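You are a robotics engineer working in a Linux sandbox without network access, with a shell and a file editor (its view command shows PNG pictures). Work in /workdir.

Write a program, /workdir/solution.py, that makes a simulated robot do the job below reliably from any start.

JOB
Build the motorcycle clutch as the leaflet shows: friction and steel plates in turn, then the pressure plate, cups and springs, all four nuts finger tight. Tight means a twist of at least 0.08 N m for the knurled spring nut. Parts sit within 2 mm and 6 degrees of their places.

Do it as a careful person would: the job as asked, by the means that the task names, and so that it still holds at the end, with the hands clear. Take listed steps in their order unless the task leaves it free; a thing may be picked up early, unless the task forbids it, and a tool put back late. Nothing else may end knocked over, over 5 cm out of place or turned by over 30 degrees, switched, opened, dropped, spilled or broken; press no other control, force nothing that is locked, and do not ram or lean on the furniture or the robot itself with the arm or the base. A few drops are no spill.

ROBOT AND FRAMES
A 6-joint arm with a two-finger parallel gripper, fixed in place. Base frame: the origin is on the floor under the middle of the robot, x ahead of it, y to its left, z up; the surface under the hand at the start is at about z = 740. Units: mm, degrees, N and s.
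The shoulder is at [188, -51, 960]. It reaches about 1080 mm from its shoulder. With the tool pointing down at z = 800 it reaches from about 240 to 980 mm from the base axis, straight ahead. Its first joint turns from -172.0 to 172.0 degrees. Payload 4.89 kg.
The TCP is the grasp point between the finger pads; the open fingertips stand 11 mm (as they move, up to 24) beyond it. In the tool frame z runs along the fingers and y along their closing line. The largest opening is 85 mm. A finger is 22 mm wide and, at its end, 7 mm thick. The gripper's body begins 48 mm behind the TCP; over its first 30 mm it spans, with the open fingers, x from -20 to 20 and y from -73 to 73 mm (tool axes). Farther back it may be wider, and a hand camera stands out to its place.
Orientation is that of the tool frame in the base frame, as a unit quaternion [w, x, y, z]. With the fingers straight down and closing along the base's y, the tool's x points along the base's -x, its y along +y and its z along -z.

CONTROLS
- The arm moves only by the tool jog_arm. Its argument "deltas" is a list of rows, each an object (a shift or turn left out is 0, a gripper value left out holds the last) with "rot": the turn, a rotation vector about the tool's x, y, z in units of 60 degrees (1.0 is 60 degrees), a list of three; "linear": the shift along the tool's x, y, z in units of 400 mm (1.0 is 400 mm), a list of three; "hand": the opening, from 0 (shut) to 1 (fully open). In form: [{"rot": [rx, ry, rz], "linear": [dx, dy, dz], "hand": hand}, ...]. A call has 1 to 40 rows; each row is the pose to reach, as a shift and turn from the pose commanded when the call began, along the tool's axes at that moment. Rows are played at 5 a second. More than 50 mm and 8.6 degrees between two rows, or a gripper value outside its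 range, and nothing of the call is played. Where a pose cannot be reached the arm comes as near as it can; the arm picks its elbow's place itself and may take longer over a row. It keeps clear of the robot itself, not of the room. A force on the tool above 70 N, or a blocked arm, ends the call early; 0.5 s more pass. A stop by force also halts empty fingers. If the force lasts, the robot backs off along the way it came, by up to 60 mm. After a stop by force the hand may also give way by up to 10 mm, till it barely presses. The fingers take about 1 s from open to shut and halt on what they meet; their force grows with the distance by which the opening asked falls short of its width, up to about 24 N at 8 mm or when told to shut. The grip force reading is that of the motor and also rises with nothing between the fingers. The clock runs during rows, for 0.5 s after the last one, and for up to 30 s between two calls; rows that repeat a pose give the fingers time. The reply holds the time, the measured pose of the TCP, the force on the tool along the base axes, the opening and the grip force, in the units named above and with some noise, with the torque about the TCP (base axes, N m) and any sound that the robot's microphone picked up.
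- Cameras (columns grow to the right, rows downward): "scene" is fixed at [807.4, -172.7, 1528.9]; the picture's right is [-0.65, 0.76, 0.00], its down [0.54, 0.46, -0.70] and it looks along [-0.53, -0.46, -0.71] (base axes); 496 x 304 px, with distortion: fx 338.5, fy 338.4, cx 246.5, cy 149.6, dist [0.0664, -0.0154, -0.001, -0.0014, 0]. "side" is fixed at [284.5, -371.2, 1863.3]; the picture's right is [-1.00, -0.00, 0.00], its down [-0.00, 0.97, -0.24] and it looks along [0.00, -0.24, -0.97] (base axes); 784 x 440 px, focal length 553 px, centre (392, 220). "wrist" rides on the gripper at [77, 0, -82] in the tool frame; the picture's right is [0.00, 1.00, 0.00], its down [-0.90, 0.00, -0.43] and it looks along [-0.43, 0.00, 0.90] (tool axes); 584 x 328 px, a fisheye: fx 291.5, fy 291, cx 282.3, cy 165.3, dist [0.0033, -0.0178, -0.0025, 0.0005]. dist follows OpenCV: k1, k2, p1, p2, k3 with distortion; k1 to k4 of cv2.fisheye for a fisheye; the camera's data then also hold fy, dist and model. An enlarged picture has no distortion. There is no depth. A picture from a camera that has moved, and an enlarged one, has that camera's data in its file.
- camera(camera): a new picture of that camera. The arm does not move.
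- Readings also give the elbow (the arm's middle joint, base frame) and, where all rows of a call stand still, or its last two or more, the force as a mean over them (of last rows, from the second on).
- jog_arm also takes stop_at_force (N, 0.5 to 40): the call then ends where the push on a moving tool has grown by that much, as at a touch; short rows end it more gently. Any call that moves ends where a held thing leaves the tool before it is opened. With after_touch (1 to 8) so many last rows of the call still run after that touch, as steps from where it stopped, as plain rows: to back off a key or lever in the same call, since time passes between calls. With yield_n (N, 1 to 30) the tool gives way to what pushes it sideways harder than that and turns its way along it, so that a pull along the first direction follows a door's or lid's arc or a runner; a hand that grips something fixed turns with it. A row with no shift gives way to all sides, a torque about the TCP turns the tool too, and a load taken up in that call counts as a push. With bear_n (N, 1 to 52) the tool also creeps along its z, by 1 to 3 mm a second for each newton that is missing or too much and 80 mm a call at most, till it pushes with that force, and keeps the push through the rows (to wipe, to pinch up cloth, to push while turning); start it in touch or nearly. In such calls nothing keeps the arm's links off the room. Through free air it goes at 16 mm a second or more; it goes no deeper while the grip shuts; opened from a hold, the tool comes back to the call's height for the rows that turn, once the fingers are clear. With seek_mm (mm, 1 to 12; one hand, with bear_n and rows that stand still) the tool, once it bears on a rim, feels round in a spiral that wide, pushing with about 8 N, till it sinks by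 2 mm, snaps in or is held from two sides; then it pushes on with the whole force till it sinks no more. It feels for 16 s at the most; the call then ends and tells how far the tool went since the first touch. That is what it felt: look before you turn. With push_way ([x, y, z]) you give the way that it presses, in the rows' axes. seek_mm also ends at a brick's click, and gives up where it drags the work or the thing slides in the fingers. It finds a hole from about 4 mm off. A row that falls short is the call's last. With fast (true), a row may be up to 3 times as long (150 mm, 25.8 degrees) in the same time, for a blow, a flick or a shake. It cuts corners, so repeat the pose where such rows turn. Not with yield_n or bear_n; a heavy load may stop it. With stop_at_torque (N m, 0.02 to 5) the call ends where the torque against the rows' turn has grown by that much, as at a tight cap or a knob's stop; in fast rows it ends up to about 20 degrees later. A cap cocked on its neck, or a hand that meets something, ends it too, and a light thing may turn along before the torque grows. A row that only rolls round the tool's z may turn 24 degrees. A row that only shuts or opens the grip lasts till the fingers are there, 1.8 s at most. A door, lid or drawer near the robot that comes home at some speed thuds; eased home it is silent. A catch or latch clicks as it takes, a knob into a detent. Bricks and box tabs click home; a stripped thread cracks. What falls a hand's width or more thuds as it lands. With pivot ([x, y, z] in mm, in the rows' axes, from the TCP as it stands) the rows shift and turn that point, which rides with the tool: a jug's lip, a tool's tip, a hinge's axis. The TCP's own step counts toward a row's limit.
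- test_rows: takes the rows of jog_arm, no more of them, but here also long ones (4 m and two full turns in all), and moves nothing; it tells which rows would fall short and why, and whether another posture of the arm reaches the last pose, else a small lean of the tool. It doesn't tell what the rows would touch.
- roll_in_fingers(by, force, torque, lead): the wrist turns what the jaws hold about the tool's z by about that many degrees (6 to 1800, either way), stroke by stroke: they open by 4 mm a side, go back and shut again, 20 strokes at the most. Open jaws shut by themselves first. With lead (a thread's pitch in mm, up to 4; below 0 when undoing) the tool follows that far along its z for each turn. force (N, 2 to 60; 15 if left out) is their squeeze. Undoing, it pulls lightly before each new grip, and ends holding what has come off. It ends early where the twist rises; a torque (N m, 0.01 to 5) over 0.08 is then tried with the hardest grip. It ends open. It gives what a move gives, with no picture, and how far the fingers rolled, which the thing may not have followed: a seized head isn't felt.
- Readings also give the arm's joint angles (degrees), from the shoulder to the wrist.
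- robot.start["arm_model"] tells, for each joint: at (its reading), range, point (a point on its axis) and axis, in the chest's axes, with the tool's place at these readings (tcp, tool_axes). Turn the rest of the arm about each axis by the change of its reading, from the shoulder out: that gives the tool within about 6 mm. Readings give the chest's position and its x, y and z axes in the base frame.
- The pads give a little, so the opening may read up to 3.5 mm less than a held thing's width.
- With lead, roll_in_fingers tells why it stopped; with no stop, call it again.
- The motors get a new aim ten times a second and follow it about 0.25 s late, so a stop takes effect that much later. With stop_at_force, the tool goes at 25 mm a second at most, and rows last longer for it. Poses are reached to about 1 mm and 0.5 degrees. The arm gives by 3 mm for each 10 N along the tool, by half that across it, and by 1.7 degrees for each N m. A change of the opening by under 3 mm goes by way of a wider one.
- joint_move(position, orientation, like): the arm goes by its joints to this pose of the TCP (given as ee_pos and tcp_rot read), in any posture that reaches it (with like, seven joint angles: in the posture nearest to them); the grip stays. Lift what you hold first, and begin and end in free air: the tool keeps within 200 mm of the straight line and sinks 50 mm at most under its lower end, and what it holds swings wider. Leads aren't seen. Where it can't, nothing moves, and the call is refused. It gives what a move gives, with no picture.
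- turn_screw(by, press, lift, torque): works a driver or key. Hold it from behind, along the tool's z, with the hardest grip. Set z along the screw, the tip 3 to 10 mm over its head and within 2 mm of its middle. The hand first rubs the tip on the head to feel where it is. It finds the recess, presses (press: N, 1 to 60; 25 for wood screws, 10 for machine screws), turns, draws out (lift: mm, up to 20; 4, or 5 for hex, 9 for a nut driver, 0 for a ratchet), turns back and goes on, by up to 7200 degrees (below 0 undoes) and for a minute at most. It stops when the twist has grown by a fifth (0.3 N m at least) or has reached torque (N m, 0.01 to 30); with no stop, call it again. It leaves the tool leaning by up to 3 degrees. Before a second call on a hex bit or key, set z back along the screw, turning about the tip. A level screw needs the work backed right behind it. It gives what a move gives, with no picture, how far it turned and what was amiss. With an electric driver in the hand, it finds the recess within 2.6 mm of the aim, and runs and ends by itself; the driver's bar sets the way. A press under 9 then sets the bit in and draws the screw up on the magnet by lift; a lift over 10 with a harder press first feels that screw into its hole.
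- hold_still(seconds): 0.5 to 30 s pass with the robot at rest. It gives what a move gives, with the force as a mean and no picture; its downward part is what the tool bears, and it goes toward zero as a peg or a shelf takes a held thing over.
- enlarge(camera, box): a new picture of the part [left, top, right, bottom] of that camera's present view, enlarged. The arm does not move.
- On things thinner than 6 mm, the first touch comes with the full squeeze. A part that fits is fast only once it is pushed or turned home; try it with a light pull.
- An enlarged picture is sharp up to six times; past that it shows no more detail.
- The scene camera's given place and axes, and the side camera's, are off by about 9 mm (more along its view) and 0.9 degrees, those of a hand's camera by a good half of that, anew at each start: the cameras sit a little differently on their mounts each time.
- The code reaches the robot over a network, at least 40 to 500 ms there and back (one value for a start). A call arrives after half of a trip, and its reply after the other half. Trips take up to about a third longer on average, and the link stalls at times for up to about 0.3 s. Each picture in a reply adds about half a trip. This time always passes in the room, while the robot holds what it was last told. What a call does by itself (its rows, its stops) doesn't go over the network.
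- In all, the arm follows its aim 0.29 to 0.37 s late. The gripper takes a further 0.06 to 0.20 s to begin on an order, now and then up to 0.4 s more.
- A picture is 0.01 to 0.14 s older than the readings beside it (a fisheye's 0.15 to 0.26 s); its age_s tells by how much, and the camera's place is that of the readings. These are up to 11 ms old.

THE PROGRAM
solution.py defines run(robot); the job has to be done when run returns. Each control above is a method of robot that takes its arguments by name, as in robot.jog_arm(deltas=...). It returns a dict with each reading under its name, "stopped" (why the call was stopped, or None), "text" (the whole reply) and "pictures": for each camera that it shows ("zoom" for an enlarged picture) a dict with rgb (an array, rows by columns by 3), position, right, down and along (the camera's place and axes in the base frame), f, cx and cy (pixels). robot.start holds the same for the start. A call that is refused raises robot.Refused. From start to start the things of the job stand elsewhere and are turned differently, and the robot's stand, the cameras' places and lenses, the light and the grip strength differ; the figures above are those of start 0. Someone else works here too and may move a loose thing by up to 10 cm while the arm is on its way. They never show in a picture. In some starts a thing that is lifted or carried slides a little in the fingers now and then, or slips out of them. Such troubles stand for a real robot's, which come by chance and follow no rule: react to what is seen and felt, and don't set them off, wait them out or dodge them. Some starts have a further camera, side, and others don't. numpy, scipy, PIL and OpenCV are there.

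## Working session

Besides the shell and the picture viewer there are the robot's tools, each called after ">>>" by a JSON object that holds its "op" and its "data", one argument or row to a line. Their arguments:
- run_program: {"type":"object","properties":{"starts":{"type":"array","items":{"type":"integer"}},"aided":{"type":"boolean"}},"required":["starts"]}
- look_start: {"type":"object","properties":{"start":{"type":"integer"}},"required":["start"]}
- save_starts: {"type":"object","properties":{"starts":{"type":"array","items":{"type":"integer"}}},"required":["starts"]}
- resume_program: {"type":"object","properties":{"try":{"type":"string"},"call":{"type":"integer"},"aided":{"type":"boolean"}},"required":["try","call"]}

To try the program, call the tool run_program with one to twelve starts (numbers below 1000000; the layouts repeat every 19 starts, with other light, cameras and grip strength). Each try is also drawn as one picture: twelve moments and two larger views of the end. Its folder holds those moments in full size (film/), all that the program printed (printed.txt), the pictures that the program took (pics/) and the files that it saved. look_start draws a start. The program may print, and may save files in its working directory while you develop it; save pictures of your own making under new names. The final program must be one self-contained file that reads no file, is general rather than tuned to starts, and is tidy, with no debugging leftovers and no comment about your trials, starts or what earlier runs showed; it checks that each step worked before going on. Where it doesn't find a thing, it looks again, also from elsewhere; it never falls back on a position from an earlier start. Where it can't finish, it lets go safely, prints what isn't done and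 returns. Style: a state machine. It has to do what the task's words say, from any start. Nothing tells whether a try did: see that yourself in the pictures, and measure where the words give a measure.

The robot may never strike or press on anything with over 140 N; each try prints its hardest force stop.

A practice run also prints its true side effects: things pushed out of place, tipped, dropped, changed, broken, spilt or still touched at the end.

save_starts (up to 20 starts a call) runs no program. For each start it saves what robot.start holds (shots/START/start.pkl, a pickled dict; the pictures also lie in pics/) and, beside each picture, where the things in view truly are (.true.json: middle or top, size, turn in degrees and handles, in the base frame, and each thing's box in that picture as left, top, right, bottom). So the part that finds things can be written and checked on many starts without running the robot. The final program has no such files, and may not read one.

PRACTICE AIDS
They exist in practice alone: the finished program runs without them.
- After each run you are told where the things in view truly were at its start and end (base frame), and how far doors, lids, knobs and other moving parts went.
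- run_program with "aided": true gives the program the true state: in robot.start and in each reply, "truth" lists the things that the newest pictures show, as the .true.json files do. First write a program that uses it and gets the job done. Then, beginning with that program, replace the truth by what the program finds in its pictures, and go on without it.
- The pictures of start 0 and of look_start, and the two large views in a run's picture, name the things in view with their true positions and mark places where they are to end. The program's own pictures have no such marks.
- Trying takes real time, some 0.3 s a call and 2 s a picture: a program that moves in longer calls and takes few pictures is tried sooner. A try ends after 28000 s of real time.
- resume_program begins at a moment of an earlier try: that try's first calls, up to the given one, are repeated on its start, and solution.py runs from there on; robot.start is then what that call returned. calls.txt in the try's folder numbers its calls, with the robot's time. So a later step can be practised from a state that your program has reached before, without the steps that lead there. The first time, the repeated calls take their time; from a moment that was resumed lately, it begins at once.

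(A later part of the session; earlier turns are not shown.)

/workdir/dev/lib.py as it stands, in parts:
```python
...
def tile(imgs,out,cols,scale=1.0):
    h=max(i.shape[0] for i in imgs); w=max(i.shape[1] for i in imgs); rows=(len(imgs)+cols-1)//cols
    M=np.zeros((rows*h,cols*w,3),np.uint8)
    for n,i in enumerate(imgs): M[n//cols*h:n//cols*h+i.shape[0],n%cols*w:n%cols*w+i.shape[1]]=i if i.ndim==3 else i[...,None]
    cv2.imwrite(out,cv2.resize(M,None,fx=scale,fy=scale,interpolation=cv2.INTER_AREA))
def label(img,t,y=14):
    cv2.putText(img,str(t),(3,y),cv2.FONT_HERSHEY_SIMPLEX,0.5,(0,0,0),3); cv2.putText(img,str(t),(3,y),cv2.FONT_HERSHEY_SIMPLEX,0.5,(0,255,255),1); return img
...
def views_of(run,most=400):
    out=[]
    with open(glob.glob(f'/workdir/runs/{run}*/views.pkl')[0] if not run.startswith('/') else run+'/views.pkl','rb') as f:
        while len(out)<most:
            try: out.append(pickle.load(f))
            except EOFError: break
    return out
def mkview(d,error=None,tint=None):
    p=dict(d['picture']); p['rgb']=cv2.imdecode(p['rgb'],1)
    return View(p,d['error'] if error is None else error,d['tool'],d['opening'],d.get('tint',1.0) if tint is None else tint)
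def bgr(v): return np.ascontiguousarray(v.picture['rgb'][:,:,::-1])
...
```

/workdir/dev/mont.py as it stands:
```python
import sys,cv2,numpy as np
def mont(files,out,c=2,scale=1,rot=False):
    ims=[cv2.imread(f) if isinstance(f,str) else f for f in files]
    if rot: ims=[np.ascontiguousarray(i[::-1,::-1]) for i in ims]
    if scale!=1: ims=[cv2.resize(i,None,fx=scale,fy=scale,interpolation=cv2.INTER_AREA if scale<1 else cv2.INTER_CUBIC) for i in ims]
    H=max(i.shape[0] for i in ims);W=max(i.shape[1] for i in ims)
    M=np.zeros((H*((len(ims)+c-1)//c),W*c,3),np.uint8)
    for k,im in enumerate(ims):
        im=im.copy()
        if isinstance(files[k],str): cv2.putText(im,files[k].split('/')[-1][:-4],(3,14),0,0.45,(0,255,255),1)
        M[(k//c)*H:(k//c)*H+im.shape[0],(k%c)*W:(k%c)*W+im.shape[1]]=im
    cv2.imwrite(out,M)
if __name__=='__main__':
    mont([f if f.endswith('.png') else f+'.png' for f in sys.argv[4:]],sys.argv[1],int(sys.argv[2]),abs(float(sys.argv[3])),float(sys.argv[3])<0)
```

>>> {"op": "run_program", "data": {
  "starts": [68,69,70,71,72,73,74,75,76,77,78,79]
}}

```text
start 68: the program ran to its end; ended at 1831 s after 730 calls; force stops 0; side effects: none; picture: runs/040_start68/film.png
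truly, at the start (base frame, mm): friction plate middle [445.0, -577.0, 755.0], turned 180.0 degrees; steel clutch plate middle [65.0, -577.0, 754.0], turned -177.0 degrees; friction plate middle [445.0, -747.0, 755.0], turned 176.0 degrees; steel clutch plate middle [65.0, -747.0, 754.0], turned 178.0 degrees; friction plate middle [615.0, -577.0, 755.0], turned -175.0 degrees; steel clutch plate middle [-105.0, -577.0, 754.0], turned -179.0 degrees; friction plate middle [615.0, -747.0, 755.0], turned 177.0 degrees; pressure plate middle [-175.0, -770.0, 760.0], turned -39.0 degrees; spring cup middle [217.0, -648.0, 750.0], turned 171.0 degrees; clutch spring middle [358.0, -480.0, 755.0], turned 11.0 degrees; spring cup middle [144.0, -847.0, 750.0], turned 142.0 degrees; clutch spring middle [497.0, -479.0, 755.0], turned -84.0 degrees; spring cup middle [308.0, -583.0, 750.0], turned -153.0 degrees; clutch spring middle [321.0, -628.0, 755.0], turned -33.0 degrees; spring cup middle [223.0, -581.0, 750.0], turned 63.0 degrees; clutch spring middle [139.0, -480.0, 755.0], turned -141.0 degrees
truly, at the end (base frame, mm): friction plate middle [255.0, -741.0, 780.0], turned 180.0 degrees; steel clutch plate middle [255.0, -740.0, 784.0], turned -180.0 degrees; friction plate middle [254.0, -741.0, 774.0], turned -180.0 degrees; steel clutch plate middle [255.0, -740.0, 777.0], turned 180.0 degrees; friction plate middle [255.0, -740.0, 793.0], turned 180.0 degrees; steel clutch plate middle [255.0, -740.0, 790.0], turned -180.0 degrees; friction plate middle [255.0, -740.0, 787.0], turned -180.0 degrees; pressure plate middle [255.0, -740.0, 806.0], turned 0.0 degrees; spring cup middle [233.0, -718.0, 791.0], turned 172.0 degrees; clutch spring middle [233.0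, -762.0, 798.0], turned -2.0 degrees; spring cup middle [277.0, -762.0, 791.0], turned 96.0 degrees; clutch spring middle [277.0, -762.0, 798.0], turned -85.0 degrees; spring cup middle [277.0, -718.0, 791.0], turned -170.0 degrees; spring cup middle [234.0, -762.0, 791.0], turned 53.0 degrees; clutch spring middle [233.0, -718.0, 798.0], turned -84.0 degrees; knurled spring nut middle [277.0, -718.0, 820.0], turned 108.0 degrees
c381 check: the cup does not sit in its place
c730 the clutch is built
c730 END t1831 seated 20 cpu 144 wall 1506

start 69: the program ran to its end; ended at 1672 s after 698 calls; force stops 0; side effects: none; picture: runs/040_start69/film.png
truly, at the start (base frame, mm): friction plate middle [495.0, -577.0, 755.0], turned 180.0 degrees; steel clutch plate middle [115.0, -577.0, 754.0], turned -177.0 degrees; friction plate middle [495.0, -747.0, 755.0], turned 176.0 degrees; steel clutch plate middle [115.0, -747.0, 754.0], turned 178.0 degrees; friction plate middle [681.0, -580.0, 755.0], turned -177.0 degrees; steel clutch plate middle [-45.0, -583.0, 754.0], turned 178.0 degrees; friction plate middle [665.0, -747.0, 755.0], turned 177.0 degrees; pressure plate middle [162.0, -818.0, 762.0], turned 139.0 degrees; spring cup middle [281.0, -639.0, 750.0], turned 56.0 degrees; clutch spring middle [299.0, -568.0, 755.0], turned 129.0 degrees; spring cup middle [332.0, -631.0, 750.0], turned 162.0 degrees; clutch spring middle [222.0, -681.0, 755.0], turned -144.0 degrees; spring cup middle [364.0, -491.0, 750.0], turned 159.0 degrees; clutch spring middle [380.0, -646.0, 755.0], turned -94.0 degrees; spring cup middle [216.0, -526.0, 750.0], turned -130.0 degrees; clutch spring middle [212.0, -606.0, 755.0], turned 96.0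 degrees
truly, at the end (base frame, mm): friction plate middle [305.0, -740.0, 780.0], turned -180.0 degrees; steel clutch plate middle [305.0, -741.0, 777.0], turned -180.0 degrees; friction plate middle [304.0, -740.0, 774.0], turned -180.0 degrees; steel clutch plate middle [305.0, -740.0, 784.0], turned -180.0 degrees; friction plate middle [305.0, -740.0, 793.0], turned 180.0 degrees; steel clutch plate middle [305.0, -741.0, 790.0], turned -180.0 degrees; friction plate middle [305.0, -740.0, 787.0], turned 180.0 degrees; pressure plate middle [305.0, -740.0, 806.0], turned 90.0 degrees; spring cup middle [283.0, -718.0, 791.0], turned 59.0 degrees; clutch spring middle [283.0, -762.0, 798.0], turned 126.0 degrees; spring cup middle [326.0, -762.0, 791.0], turned 153.0 degrees; clutch spring middle [283.0, -717.0, 798.0], turned -144.0 degrees; spring cup middle [283.0, -761.0, 791.0], turned 143.0 degrees; clutch spring middle [326.0, -719.0, 798.0], turned -111.0 degrees; spring cup middle [327.0, -718.0, 791.0], turned -144.0 degrees; clutch spring middle [326.0, -762.0, 798.0], turned 158.0 degrees
c698 the clutch is built
c698 END t1672 seated 20 cpu 140 wall 1404

start 70: the program ran to its end; ended at 1732 s after 747 calls; force stops 0; side effects: none; picture: runs/040_start70/film.png
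truly, at the start (base frame, mm): friction plate middle [617.0, -128.0, 755.0], turned -135.0 degrees; steel clutch plate middle [348.0, -397.0, 754.0], turned -132.0 degrees; friction plate middle [737.0, -249.0, 755.0], turned -139.0 degrees; steel clutch plate middle [468.0, -517.0, 754.0], turned -137.0 degrees; friction plate middle [741.0, 19.0, 753.0], turned -136.0 degrees; steel clutch plate middle [234.0, -510.0, 754.0], turned -136.0 degrees; friction plate middle [857.0, -128.0, 755.0], turned -138.0 degrees; pressure plate middle [349.0, -638.0, 764.0], turned -161.0 degrees; spring cup middle [510.0, -343.0, 750.0], turned 120.0 degrees; clutch spring middle [443.0, -216.0, 755.0], turned -137.0 degrees; spring cup middle [458.0, -316.0, 750.0], turned -128.0 degrees; clutch spring middle [516.0, -262.0, 755.0], turned 174.0 degrees; spring cup middle [522.0, -183.0, 750.0], turned 43.0 degrees; clutch spring middle [356.0, -262.0, 755.0], turned -56.0 degrees; spring cup middle [665.0, -464.0, 750.0], turned -71.0 degrees; clutch spring middle [470.0, -156.0, 755.0], turned -10.0 degrees
truly, at the end (base frame, mm): friction plate middle [597.0, -378.0, 780.0], turned -135.0 degrees; steel clutch plate middle [598.0, -378.0, 784.0], turned -134.0 degrees; friction plate middle [598.0, -378.0, 774.0], turned -135.0 degrees; steel clutch plate middle [598.0, -378.0, 777.0], turned -136.0 degrees; friction plate middle [598.0, -378.0, 793.0], turned 135.0 degrees; steel clutch plate middle [598.0, -379.0, 790.0], turned -135.0 degrees; friction plate middle [597.0, -379.0, 787.0], turned 135.0 degrees; pressure plate middle [597.0, -378.0, 806.0], turned -135.0 degrees; spring cup middle [567.0, -378.0, 791.0], turned 113.0 degrees; clutch spring middle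 [628.0, -377.0, 798.0], turned -137.0 degrees; spring cup middle [597.0, -409.0, 791.0], turned -141.0 degrees; clutch spring middle [566.0, -378.0, 798.0], turned 175.0 degrees; spring cup middle [597.0, -347.0, 791.0], turned 15.0 degrees; clutch spring middle [597.0, -409.0, 798.0], turned -86.0 degrees; spring cup middle [628.0, -378.0, 791.0], turned -24.0 degrees; clutch spring middle [598.0, -347.0, 798.0], turned -41.0 degrees
c747 the clutch is built
c747 END t1732 seated 20 cpu 137 wall 1487

start 71: the program ran to its end; ended at 1700 s after 656 calls; force stops 0; side effects: none; picture: runs/040_start71/film.png
truly, at the start (base frame, mm): friction plate middle [495.0, -477.0, 755.0], turned 180.0 degrees; steel clutch plate middle [115.0, -477.0, 754.0], turned -177.0 degrees; friction plate middle [495.0, -647.0, 755.0], turned 176.0 degrees; steel clutch plate middle [115.0, -647.0, 754.0], turned 178.0 degrees; friction plate middle [688.0, -473.0, 755.0], turned -171.0 degrees; steel clutch plate middle [-55.0, -477.0, 754.0], turned -179.0 degrees; friction plate middle [665.0, -647.0, 755.0], turned 177.0 degrees; pressure plate middle [108.0, -504.0, 766.0], turned 158.0 degrees; spring cup middle [263.0, -760.0, 750.0], turned -46.0 degrees; clutch spring middle [386.0, -416.0, 755.0], turned 106.0 degrees; spring cup middle [232.0, -428.0, 750.0], turned 65.0 degrees; clutch spring middle [394.0, -520.0, 755.0], turned 4.0 degrees; spring cup middle [380.0, -737.0, 750.0], turned -34.0 degrees; clutch spring middle [338.0, -388.0, 755.0], turned 64.0 degrees; spring cup middle [257.0, -511.0, 750.0], turned -138.0 degrees; clutch spring middle [384.0, -478.0, 755.0], turned 70.0 degrees
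truly, at the end (base frame, mm): friction plate middle [305.0, -641.0, 780.0], turned 180.0 degrees; steel clutch plate middle [305.0, -640.0, 784.0], turned -180.0 degrees; friction plate middle [305.0, -640.0, 774.0], turned -180.0 degrees; steel clutch plate middle [305.0, -639.0, 777.0], turned 180.0 degrees; friction plate middle [305.0, -641.0, 793.0], turned 135.0 degrees; steel clutch plate middle [305.0, -641.0, 790.0], turned -180.0 degrees; friction plate middle [305.0, -640.0, 787.0], turned 180.0 degrees; pressure plate middle [305.0, -640.0, 806.0], turned 90.0 degrees; spring cup middle [326.0, -618.0, 791.0], turned -91.0 degrees; clutch spring middle [283.0, -617.0, 798.0], turned 137.0 degrees; spring cup middle [283.0, -618.0, 791.0], turned 71.0 degrees; clutch spring middle [327.0, -618.0, 798.0], turned -14.0 degrees; spring cup middle [327.0, -663.0, 791.0], turned -37.0 degrees; clutch spring middle [327.0, -662.0, 798.0], turned 66.0 degrees; spring cup middle [283.0, -662.0, 791.0], turned -144.0 degrees; clutch spring middle [283.0, -662.0, 798.0], turned 52.0 degrees
c259 carry: stopped in row 3: the held thing left the tool; the commanded pose is now the measured one
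c656 the clutch is built
c656 END t1700 seated 20 cpu 145 wall 1426

start 72: the program ran to its end; ended at 1913 s after 769 calls; force stops 0; side effects: none; picture: runs/040_start72/film.png
truly, at the start (base frame, mm): friction plate middle [395.0, -577.0, 755.0], turned 180.0 degrees; steel clutch plate middle [15.0, -577.0, 754.0], turned -177.0 degrees; friction plate middle [395.0, -747.0, 755.0], turned 176.0 degrees; steel clutch plate middle [15.0, -747.0, 754.0], turned 178.0 degrees; friction plate middle [581.0, -581.0, 755.0], turned -176.0 degrees; steel clutch plate middle [-156.0, -576.0, 754.0], turned -178.0 degrees; friction plate middle [565.0, -747.0, 755.0], turned 177.0 degrees; pressure plate middle [-149.0, -659.0, 766.0], turned -97.0 degrees; spring cup middle [144.0, -650.0, 750.0], turned 149.0 degrees; clutch spring middle [152.0, -841.0, 755.0], turned -118.0 degrees; spring cup middle [211.0, -638.0, 750.0], turned -87.0 degrees; clutch spring middle [280.0, -642.0, 755.0], turned 139.0 degrees; spring cup middle [282.0, -827.0, 750.0], turned -119.0 degrees; clutch spring middle [112.0, -743.0, 755.0], turned -55.0 degrees; spring cup middle [190.0, -502.0, 750.0], turned -166.0 degrees; clutch spring middle [211.0, -840.0, 755.0], turned 66.0 degrees
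truly, at the end (base frame, mm): friction plate middle [205.0, -740.0, 780.0], turned 180.0 degrees; steel clutch plate middle [205.0, -740.0, 784.0], turned -180.0 degrees; friction plate middle [205.0, -740.0, 774.0], turned 180.0 degrees; steel clutch plate middle [205.0, -740.0, 777.0], turned -180.0 degrees; friction plate middle [205.0, -740.0, 793.0], turned -180.0 degrees; steel clutch plate middle [205.0, -740.0, 790.0], turned -180.0 degrees; friction plate middle [205.0, -740.0, 787.0], turned 180.0 degrees; pressure plate middle [205.0, -740.0, 806.0], turned -90.0 degrees; spring cup middle [227.0, -762.0, 791.0], turned 164.0 degrees; clutch spring middle [183.0, -717.0, 798.0], turned -105.0 degrees; spring cup middle [183.0, -718.0, 791.0], turned -84.0 degrees; clutch spring middle [227.0, -718.0, 798.0], turned 140.0 degrees; spring cup middle [183.0, -762.0, 791.0], turned 139.0 degrees; clutch spring middle [183.0, -762.0, 798.0], turned -42.0 degrees; spring cup middle [227.0, -718.0, 791.0], turned 172.0 degrees; clutch spring middle [227.0, -762.0, 798.0], turned 80.0 degrees
c457 check: the cup does not sit in its place
c769 the clutch is built
c769 END t1912 seated 20 cpu 147 wall 1559

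start 73: the program ran to its end; ended at 1573 s after 594 calls; force stops 0; side effects: none; picture: runs/040_start73/film.png
truly, at the start (base frame, mm): friction plate middle [477.0, 545.0, 755.0], turned -90.0 degrees; steel clutch plate middle [477.0, 165.0, 754.0], turned -87.0 degrees; friction plate middle [647.0, 545.0, 755.0], turned -94.0 degrees; steel clutch plate middle [647.0, 165.0, 754.0], turned -92.0 degrees; friction plate middle [477.0, 735.0, 755.0], turned -87.0 degrees; steel clutch plate middle [476.0, 11.0, 754.0], turned -88.0 degrees; friction plate middle [647.0, 715.0, 755.0], turned -93.0 degrees; pressure plate middle [725.0, 94.0, 760.0], turned 163.0 degrees; spring cup middle [435.0, 338.0, 750.0], turned 22.0 degrees; clutch spring middle [724.0, 409.0, 755.0], turned -63.0 degrees; spring cup middle [443.0, 416.0, 750.0], turned 88.0 degrees; clutch spring middle [757.0, 319.0, 755.0], turned -87.0 degrees; spring cup middle [547.0, 334.0, 750.0], turned -171.0 degrees; clutch spring middle [715.0, 447.0, 755.0], turned 7.0 degrees; spring cup middle [473.0, 285.0, 750.0], turned -87.0 degrees; clutch spring middle [544.0, 280.0, 755.0], turned -165.0 degrees
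truly, at the end (base frame, mm): friction plate middle [640.0, 355.0, 780.0], turned -90.0 degrees; steel clutch plate middle [640.0, 355.0, 777.0], turned -90.0 degrees; friction plate middle [640.0, 355.0, 774.0], turned -90.0 degrees; steel clutch plate middle [640.0, 355.0, 784.0], turned -90.0 degrees; friction plate middle [640.0, 356.0, 793.0], turned -90.0 degrees; steel clutch plate middle [640.0, 355.0, 790.0], turned -90.0 degrees; friction plate middle [640.0, 355.0, 787.0], turned -90.0 degrees; pressure plate middle [640.0, 355.0, 806.0], turned -180.0 degrees; spring cup middle [662.0, 333.0, 791.0], turned -25.0 degrees; clutch spring middle [661.0, 376.0, 798.0], turned -62.0 degrees; spring cup middle [618.0, 376.0, 791.0], turned 53.0 degrees; clutch spring middle [662.0, 332.0, 798.0], turned -134.0 degrees; spring cup middle [618.0, 333.0, 791.0], turned -173.0 degrees; clutch spring middle [618.0, 377.0, 798.0], turned 49.0 degrees; spring cup middle [662.0, 376.0, 791.0], turned -61.0 degrees; clutch spring middle [617.0, 333.0, 798.0], turned -152.0 degrees
c594 the clutch is built
c594 END t1573 seated 20 cpu 121 wall 1308

start 74: the program ran to its end; ended at 1958 s after 707 calls; force stops 0; side effects: none; picture: runs/040_start74/film.png
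truly, at the start (base frame, mm): friction plate middle [345.0, -577.0, 755.0], turned 180.0 degrees; steel clutch plate middle [-36.0, -578.0, 754.0], turned -177.0 degrees; friction plate middle [345.0, -747.0, 755.0], turned 176.0 degrees; steel clutch plate middle [-35.0, -747.0, 754.0], turned 178.0 degrees; friction plate middle [533.0, -585.0, 755.0], turned -179.0 degrees; steel clutch plate middle [-205.0, -577.0, 754.0], turned -179.0 degrees; friction plate middle [515.0, -747.0, 755.0], turned 177.0 degrees; pressure plate middle [-62.0, -615.0, 766.0], turned 14.0 degrees; spring cup middle [61.0, -780.0, 750.0], turned 2.0 degrees; clutch spring middle [245.0, -753.0, 755.0], turned 7.0 degrees; spring cup middle [198.0, -626.0, 750.0], turned -107.0 degrees; clutch spring middle [225.0, -846.0, 755.0], turned -138.0 degrees; spring cup middle [83.0, -616.0, 750.0], turned 6.0 degrees; clutch spring middle [66.0, -572.0, 755.0], turned 149.0 degrees; spring cup middle [84.0, -515.0, 750.0], turned -120.0 degrees; clutch spring middle [69.0, -828.0, 755.0], turned 141.0 degrees
truly, at the end (base frame, mm): friction plate middle [155.0, -740.0, 780.0], turned -180.0 degrees; steel clutch plate middle [155.0, -740.0, 784.0], turned -180.0 degrees; friction plate middle [155.0, -741.0, 774.0], turned 180.0 degrees; steel clutch plate middle [155.0, -739.0, 777.0], turned -180.0 degrees; friction plate middle [155.0, -740.0, 793.0], turned 90.0 degrees; steel clutch plate middle [155.0, -740.0, 790.0], turned -180.0 degrees; friction plate middle [155.0, -740.0, 787.0], turned -180.0 degrees; pressure plate middle [155.0, -740.0, 806.0], turned 90.0 degrees; spring cup middle [132.0, -718.0, 791.0], turned -36.0 degrees; clutch spring middle [177.0, -718.0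, 798.0], turned 4.0 degrees; spring cup middle [176.0, -718.0, 791.0], turned -114.0 degrees; clutch spring middle [133.0, -761.0, 798.0], turned -165.0 degrees; spring cup middle [133.0, -762.0, 791.0], turned 0.0 degrees; clutch spring middle [132.0, -718.0, 798.0], turned -178.0 degrees; spring cup middle [177.0, -762.0, 791.0], turned -135.0 degrees; clutch spring middle [176.0, -761.0, 798.0], turned 158.0 degrees
c627 carry: the nut slipped out
c707 the clutch is built
c707 END t1958 seated 20 cpu 154 wall 1566

start 75: the program ran to its end; ended at 1790 s after 689 calls; force stops 0; side effects: none; picture: runs/040_start75/film.png
truly, at the start (base frame, mm): friction plate middle [495.0, -527.0, 755.0], turned -180.0 degrees; steel clutch plate middle [118.0, -527.0, 754.0], turned -175.0 degrees; friction plate middle [495.0, -697.0, 755.0], turned 176.0 degrees; steel clutch plate middle [115.0, -697.0, 754.0], turned 178.0 degrees; friction plate middle [684.0, -506.0, 753.0], turned 179.0 degrees; steel clutch plate middle [-59.0, -525.0, 754.0], turned 178.0 degrees; friction plate middle [665.0, -697.0, 755.0], turned 177.0 degrees; pressure plate middle [65.0, -522.0, 766.0], turned 97.0 degrees; spring cup middle [238.0, -422.0, 750.0], turned -104.0 degrees; clutch spring middle [398.0, -480.0, 755.0], turned 26.0 degrees; spring cup middle [346.0, -794.0, 750.0], turned -16.0 degrees; clutch spring middle [269.0, -528.0, 755.0], turned 63.0 degrees; spring cup middle [296.0, -591.0, 750.0], turned 122.0 degrees; clutch spring middle [264.0, -490.0, 755.0], turned 10.0 degrees; spring cup middle [245.0, -576.0, 750.0], turned -84.0 degrees; clutch spring middle [361.0, -489.0, 755.0], turned 145.0 degrees
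truly, at the end (base frame, mm): friction plate middle [305.0, -690.0, 780.0], turned 180.0 degrees; steel clutch plate middle [305.0, -691.0, 784.0], turned 180.0 degrees; friction plate middle [305.0, -690.0, 774.0], turned -180.0 degrees; steel clutch plate middle [305.0, -690.0, 777.0], turned 179.0 degrees; friction plate middle [305.0, -690.0, 793.0], turned 180.0 degrees; steel clutch plate middle [305.0, -689.0, 790.0], turned -180.0 degrees; friction plate middle [305.0, -690.0, 787.0], turned 180.0 degrees; pressure plate middle [305.0, -690.0, 806.0], turned 90.0 degrees; spring cup middle [327.0, -668.0, 791.0], turned -118.0 degrees; clutch spring middle [282.0, -712.0, 798.0], turned 9.0 degrees; spring cup middle [283.0, -712.0, 791.0], turned -56.0 degrees; clutch spring middle [284.0, -668.0, 798.0], turned 76.0 degrees; spring cup middle [283.0, -668.0, 791.0], turned 123.0 degrees; clutch spring middle [327.0, -713.0, 798.0], turned 8.0 degrees; spring cup middle [327.0, -713.0, 791.0], turned -82.0 degrees; clutch spring middle [327.0, -668.0, 798.0], turned 86.0 degrees
c125 carry: stopped in row 7: the held thing left the tool; the commanded pose is now the measured one
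c231 carry: stopped in row 2: the held thing left the tool; the commanded pose is now the measured one
c689 the clutch is built
c689 END t1789 seated 20 cpu 147 wall 1489

start 76: the program ran to its end; ended at 2191 s after 852 calls; force stops 0; side effects: none; picture: runs/040_start76/film.png
truly, at the start (base frame, mm): friction plate middle [395.0, -577.0, 755.0], turned -180.0 degrees; steel clutch plate middle [15.0, -577.0, 754.0], turned -177.0 degrees; friction plate middle [395.0, -747.0, 755.0], turned 176.0 degrees; steel clutch plate middle [15.0, -747.0, 754.0], turned 178.0 degrees; friction plate middle [587.0, -557.0, 753.0], turned -171.0 degrees; steel clutch plate middle [-156.0, -577.0, 754.0], turned -179.0 degrees; friction plate middle [565.0, -747.0, 755.0], turned 177.0 degrees; pressure plate middle [-200.0, -563.0, 766.0], turned 27.0 degrees; spring cup middle [294.0, -615.0, 750.0], turned -92.0 degrees; clutch spring middle [213.0, -861.0, 755.0], turned -89.0 degrees; spring cup middle [192.0, -635.0, 750.0], turned -115.0 degrees; clutch spring middle [157.0, -494.0, 755.0], turned -16.0 degrees; spring cup middle [162.0, -566.0, 750.0], turned -167.0 degrees; clutch spring middle [242.0, -633.0, 755.0], turned 75.0 degrees; spring cup middle [133.0, -621.0, 750.0], turned -135.0 degrees; clutch spring middle [178.0, -846.0, 755.0], turned -35.0 degrees
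truly, at the end (base frame, mm): friction plate middle [205.0, -740.0, 780.0], turned 180.0 degrees; steel clutch plate middle [205.0, -740.0, 784.0], turned -179.0 degrees; friction plate middle [205.0, -739.0, 774.0], turned 180.0 degrees; steel clutch plate middle [205.0, -740.0, 777.0], turned 180.0 degrees; friction plate middle [205.0, -740.0, 793.0], turned 135.0 degrees; steel clutch plate middle [205.0, -740.0, 790.0], turned -180.0 degrees; friction plate middle [205.0, -740.0, 787.0], turned 180.0 degrees; pressure plate middle [205.0, -740.0, 806.0], turned 90.0 degrees; spring cup middle [227.0, -718.0, 791.0], turned -89.0 degrees; clutch spring middle [183.0, -762.0, 798.0], turned -88.0 degrees; spring cup middle [184.0, -718.0, 791.0], turned -165.0 degrees; clutch spring middle [184.0, -719.0, 798.0], turned -12.0 degrees; spring cup middle [183.0, -762.0, 791.0], turned -153.0 degrees; clutch spring middle [227.0, -718.0, 798.0], turned 78.0 degrees; spring cup middle [227.0, -762.0, 791.0], turned 175.0 degrees; clutch spring middle [227.0, -762.0, 798.0], turned -38.0 degrees
c400 check: the cup does not sit in its place
c409 carry: the cup slipped out
c852 the clutch is built
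c852 END t2190 seated 20 cpu 187 wall 1719

start 77: the program ran to its end; ended at 2023 s after 798 calls; force stops 0; side effects: none; picture: runs/040_start77/film.png
truly, at the start (base frame, mm): friction plate middle [445.0, -427.0, 755.0], turned 180.0 degrees; steel clutch plate middle [65.0, -427.0, 754.0], turned -177.0 degrees; friction plate middle [445.0, -597.0, 755.0], turned 176.0 degrees; steel clutch plate middle [65.0, -597.0, 754.0], turned 178.0 degrees; friction plate middle [605.0, -416.0, 755.0], turned -177.0 degrees; steel clutch plate middle [-105.0, -427.0, 754.0], turned -179.0 degrees; friction plate middle [615.0, -597.0, 755.0], turned 177.0 degrees; pressure plate middle [51.0, -455.0, 766.0], turned -131.0 degrees; spring cup middle [286.0, -465.0, 750.0], turned -97.0 degrees; clutch spring middle [340.0, -575.0, 755.0], turned -47.0 degrees; spring cup middle [248.0, -410.0, 750.0], turned 139.0 degrees; clutch spring middle [242.0, -357.0, 755.0], turned 8.0 degrees; spring cup middle [188.0, -681.0, 750.0], turned 105.0 degrees; clutch spring middle [292.0, -346.0, 755.0], turned -9.0 degrees; spring cup middle [306.0, -697.0, 750.0], turned 101.0 degrees; clutch spring middle [169.0, -475.0, 755.0], turned 85.0 degrees
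truly, at the end (base frame, mm): friction plate middle [255.0, -590.0, 780.0], turned -180.0 degrees; steel clutch plate middle [255.0, -590.0, 784.0], turned 180.0 degrees; friction plate middle [255.0, -590.0, 774.0], turned -180.0 degrees; steel clutch plate middle [255.0, -591.0, 777.0], turned 180.0 degrees; friction plate middle [255.0, -590.0, 793.0], turned 90.0 degrees; steel clutch plate middle [255.0, -591.0, 790.0], turned -180.0 degrees; friction plate middle [255.0, -590.0, 787.0], turned 90.0 degrees; pressure plate middle [255.0, -591.0, 806.0], turned -90.0 degrees; spring cup middle [277.0, -568.0, 791.0], turned -96.0 degrees; clutch spring middle [233.0, -568.0, 798.0], turned -42.0 degrees; spring cup middle [233.0, -612.0, 791.0], turned 141.0 degrees; clutch spring middle [277.0, -569.0, 798.0], turned -24.0 degrees; spring cup middle [232.0, -568.0, 791.0], turned 41.0 degrees; clutch spring middle [233.0, -612.0, 798.0], turned -25.0 degrees; spring cup middle [276.0, -612.0, 791.0], turned 86.0 degrees; clutch spring middle [277.0, -612.0, 798.0], turned 85.0 degrees
c798 the clutch is built
c798 END t2022 seated 20 cpu 167 wall 1618

start 78: the program ran to its end; ended at 1949 s after 902 calls; force stops 0; side effects: none; picture: runs/040_start78/film.png
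truly, at the start (base frame, mm): friction plate middle [395.0, -577.0, 755.0], turned 180.0 degrees; steel clutch plate middle [15.0, -577.0, 754.0], turned -177.0 degrees; friction plate middle [395.0, -747.0, 755.0], turned 176.0 degrees; steel clutch plate middle [15.0, -747.0, 754.0], turned 178.0 degrees; friction plate middle [577.0, -560.0, 755.0], turned -169.0 degrees; steel clutch plate middle [-155.0, -576.0, 754.0], turned -180.0 degrees; friction plate middle [565.0, -747.0, 755.0], turned 177.0 degrees; pressure plate middle [-161.0, -670.0, 766.0], turned 140.0 degrees; spring cup middle [154.0, -631.0, 750.0], turned -98.0 degrees; clutch spring middle [126.0, -558.0, 755.0], turned -64.0 degrees; spring cup middle [197.0, -583.0, 750.0], turned 61.0 degrees; clutch spring middle [289.0, -686.0, 755.0], turned 66.0 degrees; spring cup middle [247.0, -556.0, 750.0], turned 164.0 degrees; clutch spring middle [259.0, -606.0, 755.0], turned -119.0 degrees; spring cup middle [-67.0, -483.0, 750.0], turned -4.0 degrees; clutch spring middle [287.0, -476.0, 755.0], turned -113.0 degrees
truly, at the end (base frame, mm): friction plate middle [205.0, -741.0, 780.0], turned -180.0 degrees; steel clutch plate middle [205.0, -740.0, 784.0], turned 180.0 degrees; friction plate middle [205.0, -740.0, 774.0], turned 180.0 degrees; steel clutch plate middle [205.0, -739.0, 777.0], turned -180.0 degrees; friction plate middle [205.0, -741.0, 793.0], turned -180.0 degrees; steel clutch plate middle [205.0, -740.0, 790.0], turned -180.0 degrees; friction plate middle [205.0, -740.0, 787.0], turned 180.0 degrees; pressure plate middle [205.0, -740.0, 806.0], turned 90.0 degrees; spring cup middle [183.0, -717.0, 791.0], turned -97.0 degrees; clutch spring middle [183.0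, -718.0, 798.0], turned -35.0 degrees; spring cup middle [227.0, -762.0, 791.0], turned 61.0 degrees; clutch spring middle [227.0, -718.0, 798.0], turned 65.0 degrees; spring cup middle [227.0, -718.0, 791.0], turned -168.0 degrees; clutch spring middle [183.0, -762.0, 798.0], turned -123.0 degrees; spring cup middle [183.0, -762.0, 791.0], turned 46.0 degrees; clutch spring middle [227.0, -761.0, 798.0], turned -95.0 degrees
c902 the clutch is built
c902 END t1949 seated 20 cpu 165 wall 1632

start 79: the program ran to its end; ended at 2002 s after 715 calls; force stops 0; side effects: none; picture: runs/040_start79/film.png
truly, at the start (base frame, mm): friction plate middle [445.0, -477.0, 755.0], turned 180.0 degrees; steel clutch plate middle [65.0, -477.0, 754.0], turned -177.0 degrees; friction plate middle [445.0, -647.0, 755.0], turned 176.0 degrees; steel clutch plate middle [65.0, -647.0, 754.0], turned 178.0 degrees; friction plate middle [615.0, -477.0, 755.0], turned -175.0 degrees; steel clutch plate middle [-89.0, -478.0, 754.0], turned -177.0 degrees; friction plate middle [615.0, -647.0, 755.0], turned 177.0 degrees; pressure plate middle [75.0, -457.0, 766.0], turned 168.0 degrees; spring cup middle [340.0, -560.0, 750.0], turned -81.0 degrees; clutch spring middle [168.0, -641.0, 755.0], turned -31.0 degrees; spring cup middle [227.0, -489.0, 750.0], turned 158.0 degrees; clutch spring middle [335.0, -496.0, 755.0], turned -169.0 degrees; spring cup middle [262.0, -410.0, 750.0], turned -82.0 degrees; clutch spring middle [331.0, -376.0, 755.0], turned -47.0 degrees; spring cup middle [292.0, -497.0, 750.0], turned 50.0 degrees; clutch spring middle [168.0, -686.0, 755.0], turned -23.0 degrees
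truly, at the end (base frame, mm): friction plate middle [255.0, -641.0, 780.0], turned 180.0 degrees; steel clutch plate middle [255.0, -641.0, 790.0], turned -180.0 degrees; friction plate middle [255.0, -639.0, 774.0], turned -180.0 degrees; steel clutch plate middle [255.0, -640.0, 777.0], turned 180.0 degrees; friction plate middle [255.0, -640.0, 793.0], turned -180.0 degrees; steel clutch plate middle [255.0, -640.0, 784.0], turned 180.0 degrees; friction plate middle [255.0, -640.0, 787.0], turned 180.0 degrees; pressure plate middle [255.0, -640.0, 806.0], turned 90.0 degrees; spring cup middle [277.0, -618.0, 791.0], turned -82.0 degrees; clutch spring middle [233.0, -618.0, 798.0], turned -47.0 degrees; spring cup middle [233.0, -662.0, 791.0], turned 157.0 degrees; clutch spring middle [277.0, -662.0, 798.0], turned -171.0 degrees; spring cup middle [277.0, -662.0, 791.0], turned -98.0 degrees; clutch spring middle [277.0, -618.0, 798.0], turned -48.0 degrees; spring cup middle [233.0, -618.0, 791.0], turned -23.0 degrees; clutch spring middle [233.0, -662.0, 798.0], turned -25.0 degrees
c359 pick: the cup is not where it was
c715 the clutch is built
c715 END t2001 seated 20 cpu 160 wall 1600
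```

```bash
cd /workdir; for s in 68 72 76; do echo == $s; grep -v "release\|^{" runs/040_start$s/log.txt | grep -B9 -A8 "check: the cup" | cut -c1-150; done; grep -h -A8 "] centre" runs/040*/log.txt | grep "centre \[\|off " | cut -c1-90 | paste - - | head -30
```

```text
== 68
    fit see_held v73 d [-0.43  0.32  0.24] [-0.9 -0.6  0. ] a0.77
    fit see_held v73 d [-0.45  0.33  0.29] [-0.9 -0.5  0. ] a0.78
   lowered True [ 0.72  0.09 -0.72] [-0.2  0.3 -0.4]
    fit see_held v74 d [0.04 0.03 0.01] [-0.2  0.3 -0. ] a0.79
    fit see_held v74 d [0.03 0.09 0.03] [-0.4  0.3 -0. ] a0.80
    fit see_held v74 d [0.05 0.09 0.01] [-0.4  0.3  0. ] a0.80
[c376 t598] check 
   sits cup (-0.4 -2.4 8.0 y0.0 t0.2) a0.23 c0.79
   sits cup (0.5 -0.1 6.2 y0.0 t0.1) a0.20 c0.35
check: the cup does not sit in its place
[c381 t604] recover 
[c381 t604] search 
   sits cup (0.1 -1.3 -5.2 y0.0 t0.2) a0.33 c0.34
   sits cup (1.1 -1.2 -4.5 y0.0 t0.3) a0.31 c0.43
   sits cup (0.0 0.2 0.2 y-0.0 t0.0) a0.34 c0.75
   strays [array([ 19., -30.,  70.]), array([ 22., -22.,  82.]), array([22., 21., 82.]), array([-22., -22.,  82.])]
[c383 t606] search 
[c383 t606] examine cup [ 19. -30.  70.]
== 72
    fit see_held v85 d [-0.08 -0.02  0.13] [0.1 0.1 0. ] a0.77
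    fit see_held v85 d [-0.08  0.08  0.15] [-0.2  0.1  0.1] a0.76
   lowered True [-0.49  0.33 -0.62] [0.1 0.1 0.6]
    fit see_held v86 d [-0.04  0.07  0.08] [-0.1  0.   0. ] a0.80
    fit see_held v86 d [-0.06  0.18  0.11] [-0.4  0.   0. ] a0.80
    fit see_held v86 d [-0.11  0.09  0.15] [-0.1 -0.   0.1] a0.77
[c452 t766] check 
   sits cup (-0.5 -1.8 4.7 y0.0 t0.2) a0.27 c0.66
   sits cup (0.6 -0.6 5.1 y-0.0 t0.1) a0.26 c0.52
check: the cup does not sit in its place
[c457 t772] recover 
[c457 t772] search 
   sits cup (0.8 -1.2 -1.8 y0.0 t0.3) a0.32 c0.41
   sits cup (-0.1 -0.4 -0.6 y-0.0 t0.1) a0.40 c0.78
   strays [array([  16., -172.,   10.]), array([-30., -26.,  70.]), array([-22., -22.,  82.]), array([22., 22., 82.])]
[c460 t775] search 
[c460 t775] examine cup [  16. -172.   10.]
   stance cup (13.7 -186.4 5.7 y3.9 t94.4) low -8.7
== 76
    fit see_held v71 d [ 0.04 -0.04  0.11] [ 0.2 -0.1  0. ] a0.79
    fit see_held v72 d [ 0.04  0.02 -0.01] [-0.1  0.  -0. ] a0.84
   lowered True [-0.09  0.43  0.49] [ 0.1 -0.2  0.1]
    fit see_held v73 d [-0.03  0.08 -0.03] [-0.2 -0.1 -0. ] a0.78
    fit see_held v73 d [-0.13  0.11 -0.02] [-0.3 -0.3 -0. ] a0.77
    fit see_held v73 d [-0.14  0.18  0.01] [-0.5 -0.3 -0. ] a0.77
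[c395 t708] check 
   sits cup (-1.2 0.3 2.8 y0.0 t0.2) a0.32 c0.78
   sits cup (-0.4 -1.7 0.6 y-0.0 t0.2) a0.33 c0.81
check: the cup does not sit in its place
[c400 t714] recover 
[c400 t714] inspect #8 cup (-72.1 118.9 0.1 y-0.0 t0.1)
[c402 t716] pick lean 0 sq 1 open 38.0 low 0
    fit pick v77 d [0.35 0.09 0.49] [-0.3 -0.   0. ] a0.90
[c407 t728] carry 
carry: the cup slipped out
[c409 t732] recover 
[c409 t732] search 
   centre [-1.18  0.1 ] 20.0	   off [array([-0. ,  0.3]), array([-0.1,  0.5])]
   centre [-0.79  0.44] 40.0	   off [array([-0.5,  0.5]), array([-0.3,  0.8])]
   centre [-0.55  1.06] -40.0	   off [array([-0.3,  0.2]), array([-0.5,  0. ])]
   centre [-0.4  -0.89] 40.0	   off [array([-0.6, -0.1]), array([-0.5,  0.2])]
   centre [ 0.22 -1.11] -20.0	   off [array([-0.4, -0.1]), array([-0.1, -0.2])]
   centre [-0.92 -0.33] -29.99999999999997	   off [array([-0.2, -0.5]), array([ 0.3, -0.6])]
   centre [0.1  0.95] 19.999999999999943	   off [array([0.1, 0.3]), array([-0.8,  0.3])]
   centre [0.63 0.76] 49.99999999999994	   off [array([ 0. , -0.4]), array([ 0.1, -0.7])]
   centre [-0.1  -1.02] 20.0	   off [array([-0. , -0.1]), array([0. , 0.3])]
   centre [-1.47 -0.26] -20.0	   off [array([-0.4, -0.5]), array([-0.5, -0.6])]
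   centre [-1.18 -0.03] 10.0	   off [array([-0.6, -0.3]), array([-0.5,  0.1])]
```

```bash
cd /workdir/dev; cat > t56.py <<'E'
from lib import *
import os
ims=[]
for p in sorted(glob.glob('/workdir/runs/%s_*'%sys.argv[1])):
    run=os.path.basename(p); D=[d for d in views_of(run) if d['tag']=='check']
    ims.append(label(cv2.resize(bgr(mkview(D[-1])),(300,300),interpolation=cv2.INTER_AREA),run))
tile(ims,'/workdir/v/a.png',4)
E
python3 t56.py 040
```

```text
(no output)
```

View /workdir/v/a.png

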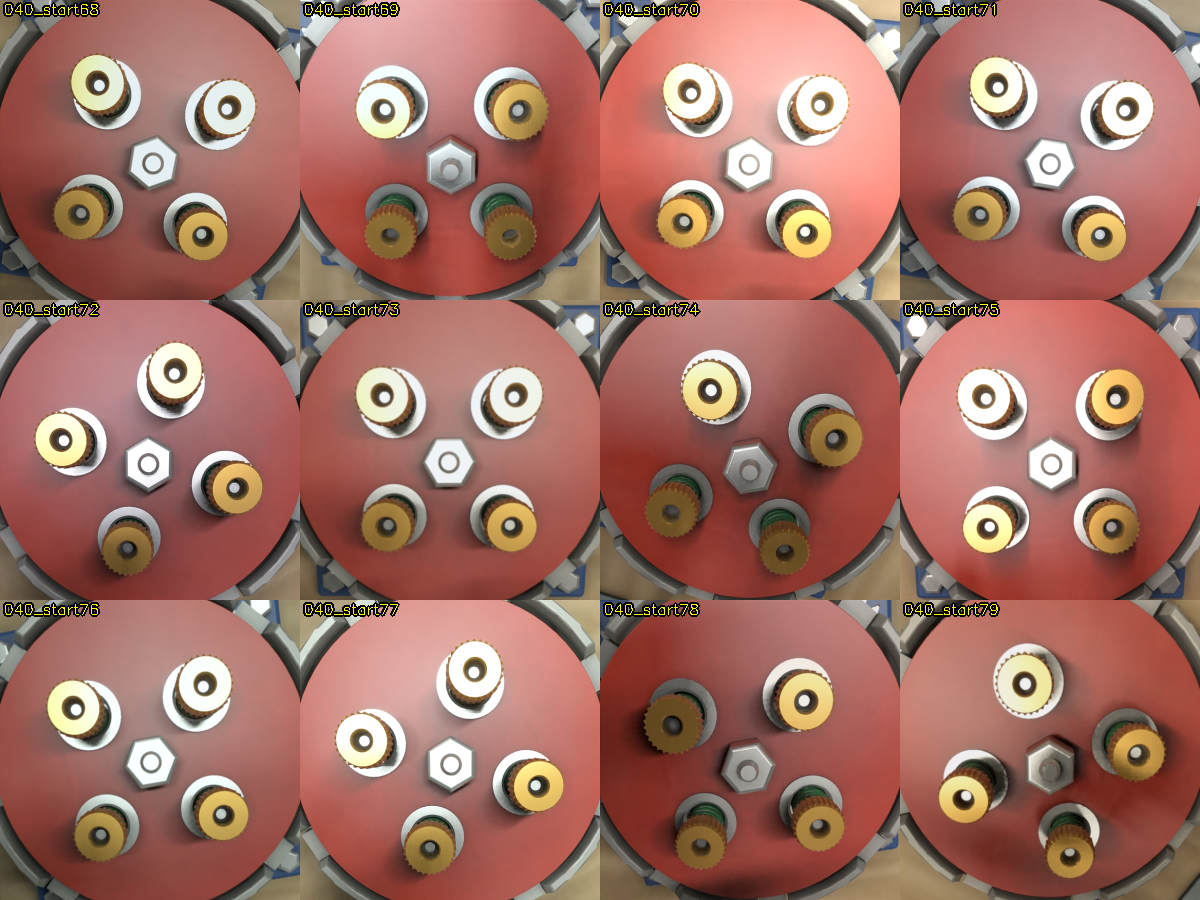

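```bash
cd /workdir/dev; cat > t57.py <<'E'
from lib import *
ims=[]
for run,ns in (('040_start68',(74,75,76)),('040_start72',(86,87,88)),('040_start76',(73,74,75))):
    D=views_of(run,100)
    for n in ns: ims.append(label(cv2.resize(bgr(mkview(D[n])),(400,400),interpolation=cv2.INTER_AREA),'%s %d %s'%(run,n,D[n]['tag'])))
tile(ims,'/workdir/v/a.png',3)
E
python3 t57.py; for s in 68 72 76; do grep -B22 "check: the cup" ../runs/040_start$s/log.txt | grep "release\|sits pre"; done; grep -l "check: the cup" ../runs/02[6-9]*/log.txt ../runs/03*/log.txt
```

```text
   release [ 0.45  0.35 15.27 -0.06 -0.01  0.04]
   release [-0.16 -0.23 14.71 -0.17 -0.08  0.04]
   release [-0.33 -0.24 14.87  0.21  0.09  0.05]
   release [ 0.37  0.02 14.75  0.26  0.09 -0.11]
   release [-0.16 -0.    1.19 -0.05  0.2   0.21]
   sits pressure plate (-0.3 -0.0 0.2 y0.2 t0.2) a0.99 c1.00
   release [ 0.07 -0.08 15.47 -0.31  0.02 -0.04]
../runs/026_start38/log.txt
```

View /workdir/v/a.png

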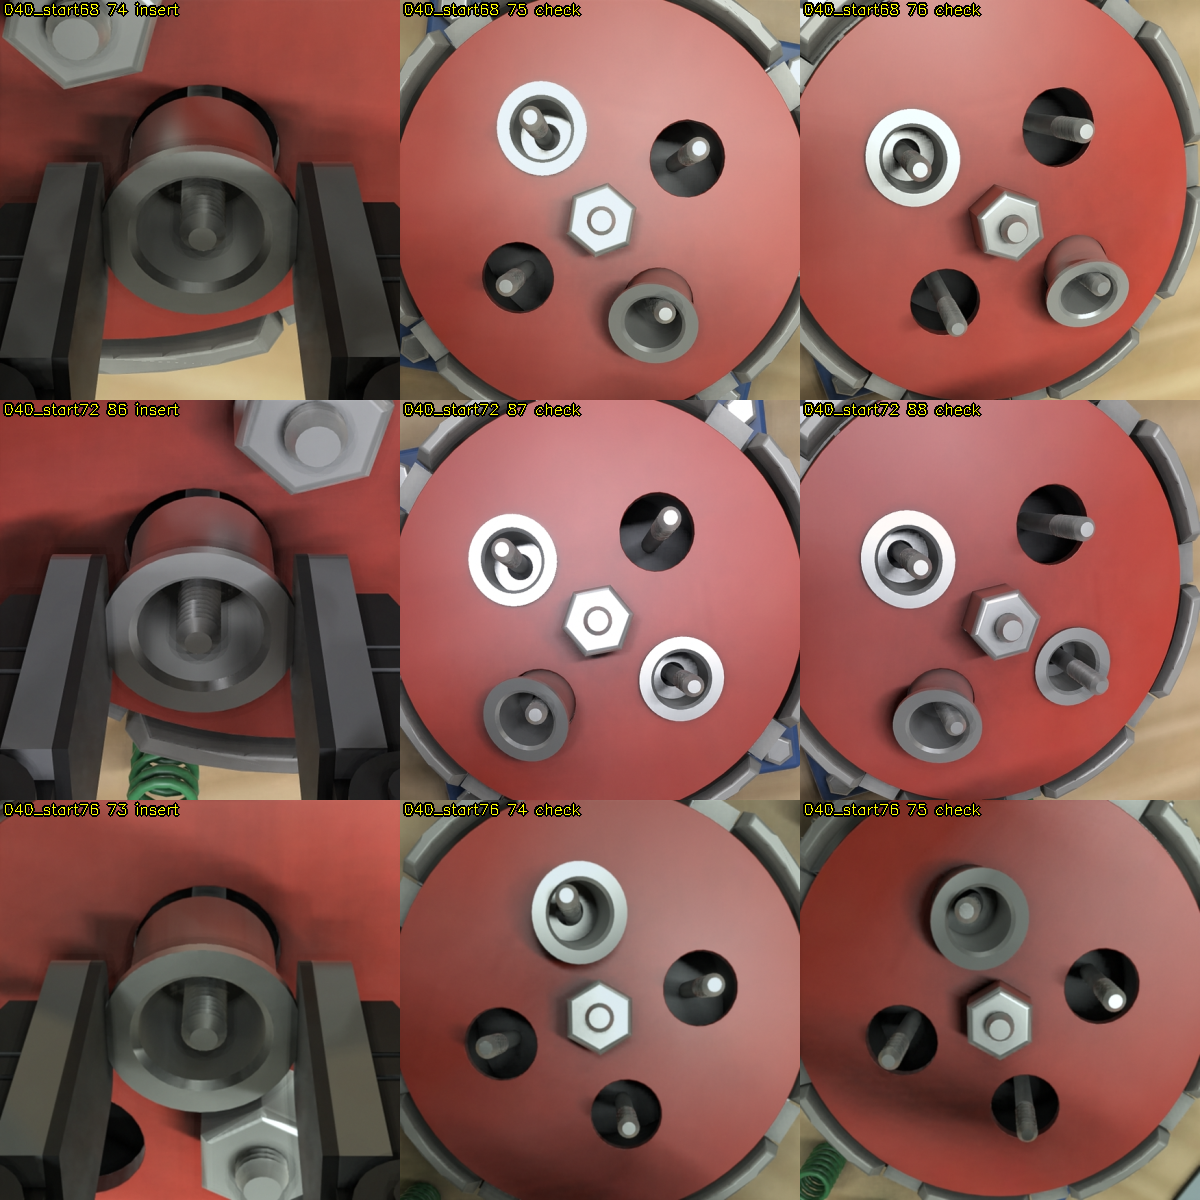

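```bash
cd /workdir; for s in 68 72 76; do echo == $s; grep -v "release\|^{\|fit \|lowered\|sits\|strays" runs/040_start$s/log.txt | grep -A34 "check: the cup" | cut -c1-100 | awk '/inspect #1[12]/{exit} {print}' | paste -sd'|' | sed 's/ t[0-9]*\]/]/g; s/  */ /g'; done
```

```text
== 68
check: the cup does not sit in its place|[c381] recover |[c381] search |[c383] search |[c383] examine cup [ 19. -30. 70.]| stance cup (22.9 -20.8 54.8 y2.4 t19.6) low 51.4| examined 0.37 0.68|[c389] pick lean 0 sq 0 open 34.0 low 0|[c396] carry |[c399] set_aside lean 20 to (-40.1 124.9 0.1 y-4.1 t0.6)|[c404] inspect #9 cup (-40.1 124.9 0.1 y-4.1 t0.6)|[c407] examine cup [-40. 125. 10.]| stance cup (-40.3 125.3 0.4 y-1.8 t0.8) low 0.3| examined 0.69 0.71|[c414] pick lean 0 sq 1 open 38.0 low 0|[c419] carry |[c422] insert |[c435] check |[c438] inspect #10 cup (53.0 157.1 0.1 y0.0 t0.1)|[c440] pick lean 0 sq 1 open 38.0 low 0|[c445] carry |[c448] insert |[c458] check 
== 72
check: the cup does not sit in its place|[c457] recover |[c457] search |[c460] search |[c460] examine cup [ 16. -172. 10.]| stance cup (13.7 -186.4 5.7 y3.9 t94.4) low -8.7| examined -0.01 0.24|[c466] search |[c466] examine cup [-30. -26. 70.]| stance cup (-21.2 -21.4 53.8 y-0.7 t16.7) low 50.9| examined 0.35 0.62|[c472] pick lean 0 sq 0 open 38.0 low 0|[c477] carry |[c480] set_aside lean 20 to (-275.6 20.0 4.1 y-30.6 t3.7)|[c483] inspect #10 cup (-275.6 20.0 4.1 y-30.6 t3.7)|[c486] examine cup [-275. 20. 14.]| stance cup (-277.8 18.6 4.2 y-2.6 t1.0) low 4.1| examined 0.86 0.74|[c492] pick lean 0 sq 1 open 38.0 low 0|[c499] carry |[c502] insert |[c521] check 
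== 76
check: the cup does not sit in its place|[c400] recover |[c400] inspect #8 cup (-72.1 118.9 0.1 y-0.0 t0.1)|[c402] pick lean 0 sq 1 open 38.0 low 0|[c407] carry |carry: the cup slipped out|[c409] recover |[c409] search |[c411] search |[c411] examine cup [-48. 131. 10.]| stance cup (-58.8 126.2 10.1 y-15.5 t79.4) low 0.1| examined 0.63 0.54|[c418] pick lean 0 sq 0 open 38.0 low 0|[c423] carry |[c426] set_aside lean 55 to (270.7 178.4 8.1 y-6.8 t27.1)|[c430] inspect #8 cup (270.7 178.4 8.1 y-6.8 t27.1)|[c433] examine cup [275. 180. 17.]| stance cup (267.0 177.6 4.6 y-0.6 t0.9) low 4.5| examined 0.75 0.74|[c439] pick lean 0 sq 1 open 38.0 low 0|[c445] carry |[c448] insert |[c473] check |[c476] inspect #9 cup (89.2 125.3 -0.0 y-0.0 t0.1)|[c478] pick lean 0 sq 1 open 38.0 low 0|[c484] carry |[c487] insert |[c506] check |[c509] inspect #10 cup (-42.6 174.2 0.0 y-0.0 t0.1)|[c511] pick lean 0 sq 1 open 38.0 low 0|[c520] carry |[c523] insert |[c539] check 
```

```bash
cd /workdir; grep "choose " runs/040_start76/log.txt | cut -c1-400; grep -v "release\|^{\|fit \|lowered\|strays" runs/040_start76/log.txt | awk '/c539/{p=1} /inspect #12/{exit} p' | cut -c1-100 | paste -sd'|' | sed 's/ t[0-9]*\]/]/g; s/  */ /g'; for f in runs/040*/log.txt; do grep "choose " $f | grep -o "fri\|ste\|pre\|cup\|spr\|nut" | sort | uniq -c | awk '{printf "%s%s ",$2,$1}'; echo; done | sort | uniq -c
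```

```text
[c39 t72] choose cup[-13, 104] cup[-72, 118] cup[89, 125] ste[-190, -7] fri[189, -8] spr[37, 107] spr[8, -121] spr[-27, -106] fri[360, -8] fri[382, 182] fri[190, 163] nut[-232, 258] ste[-190, 163] nut[20, 203] spr[-48, 246] cup[-42, 174] nut[33, 238] nut[75, 176] cup[97, 283] pre[-406, 176] ste[-361, 163]
[c539] check | sits cup (0.1 -0.0 0.7 y-0.0 t0.1) a0.83 c1.00|[c542] inspect #11 cup (96.7 283.3 -0.0 y-0.0 t0.0)|[c544] search |[c546] search |[c548] search |[c548] examine cup [ 33. 238. 10.]| stance cup (33.1 228.6 8.0 y24.8 t109.4) low -10.8| examined -0.18 0.25|[c554] search |[c556] search |[c558] search |[c558] examine cup [-16. 16. 70.]| stance cup (-22.5 17.4 55.6 y-20.4 t17.7) low 52.6| examined 0.28 0.46|[c564] pick lean 0 sq 0 open 38.0 low 0|[c571] carry |[c574] set_aside lean 10 to (-20.5 142.9 2.1 y-16.1 t12.3)|[c577] inspect #11 cup (-20.5 142.9 2.1 y-16.1 t12.3)|[c580] examine cup [-20. 145. 12.]| stance cup (-23.3 146.2 0.7 y-13.1 t1.7) low 0.4| examined 0.76 0.76|[c586] pick lean 0 sq 1 open 38.0 low 0|[c592] carry |[c595] insert |[c607] check | sits cup (-0.2 0.9 0.3 y-0.0 t0.3) a0.79 c0.91
      1 cup4 fri4 nut2 pre1 spr4 ste3 
      1 cup4 fri4 nut3 pre1 spr4 ste3 
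      1 cup4 fri4 nut4 pre1 spr4 ste2 
      8 cup4 fri4 nut4 pre1 spr4 ste3 
      1 cup5 fri4 nut4 pre1 spr4 ste3 
```

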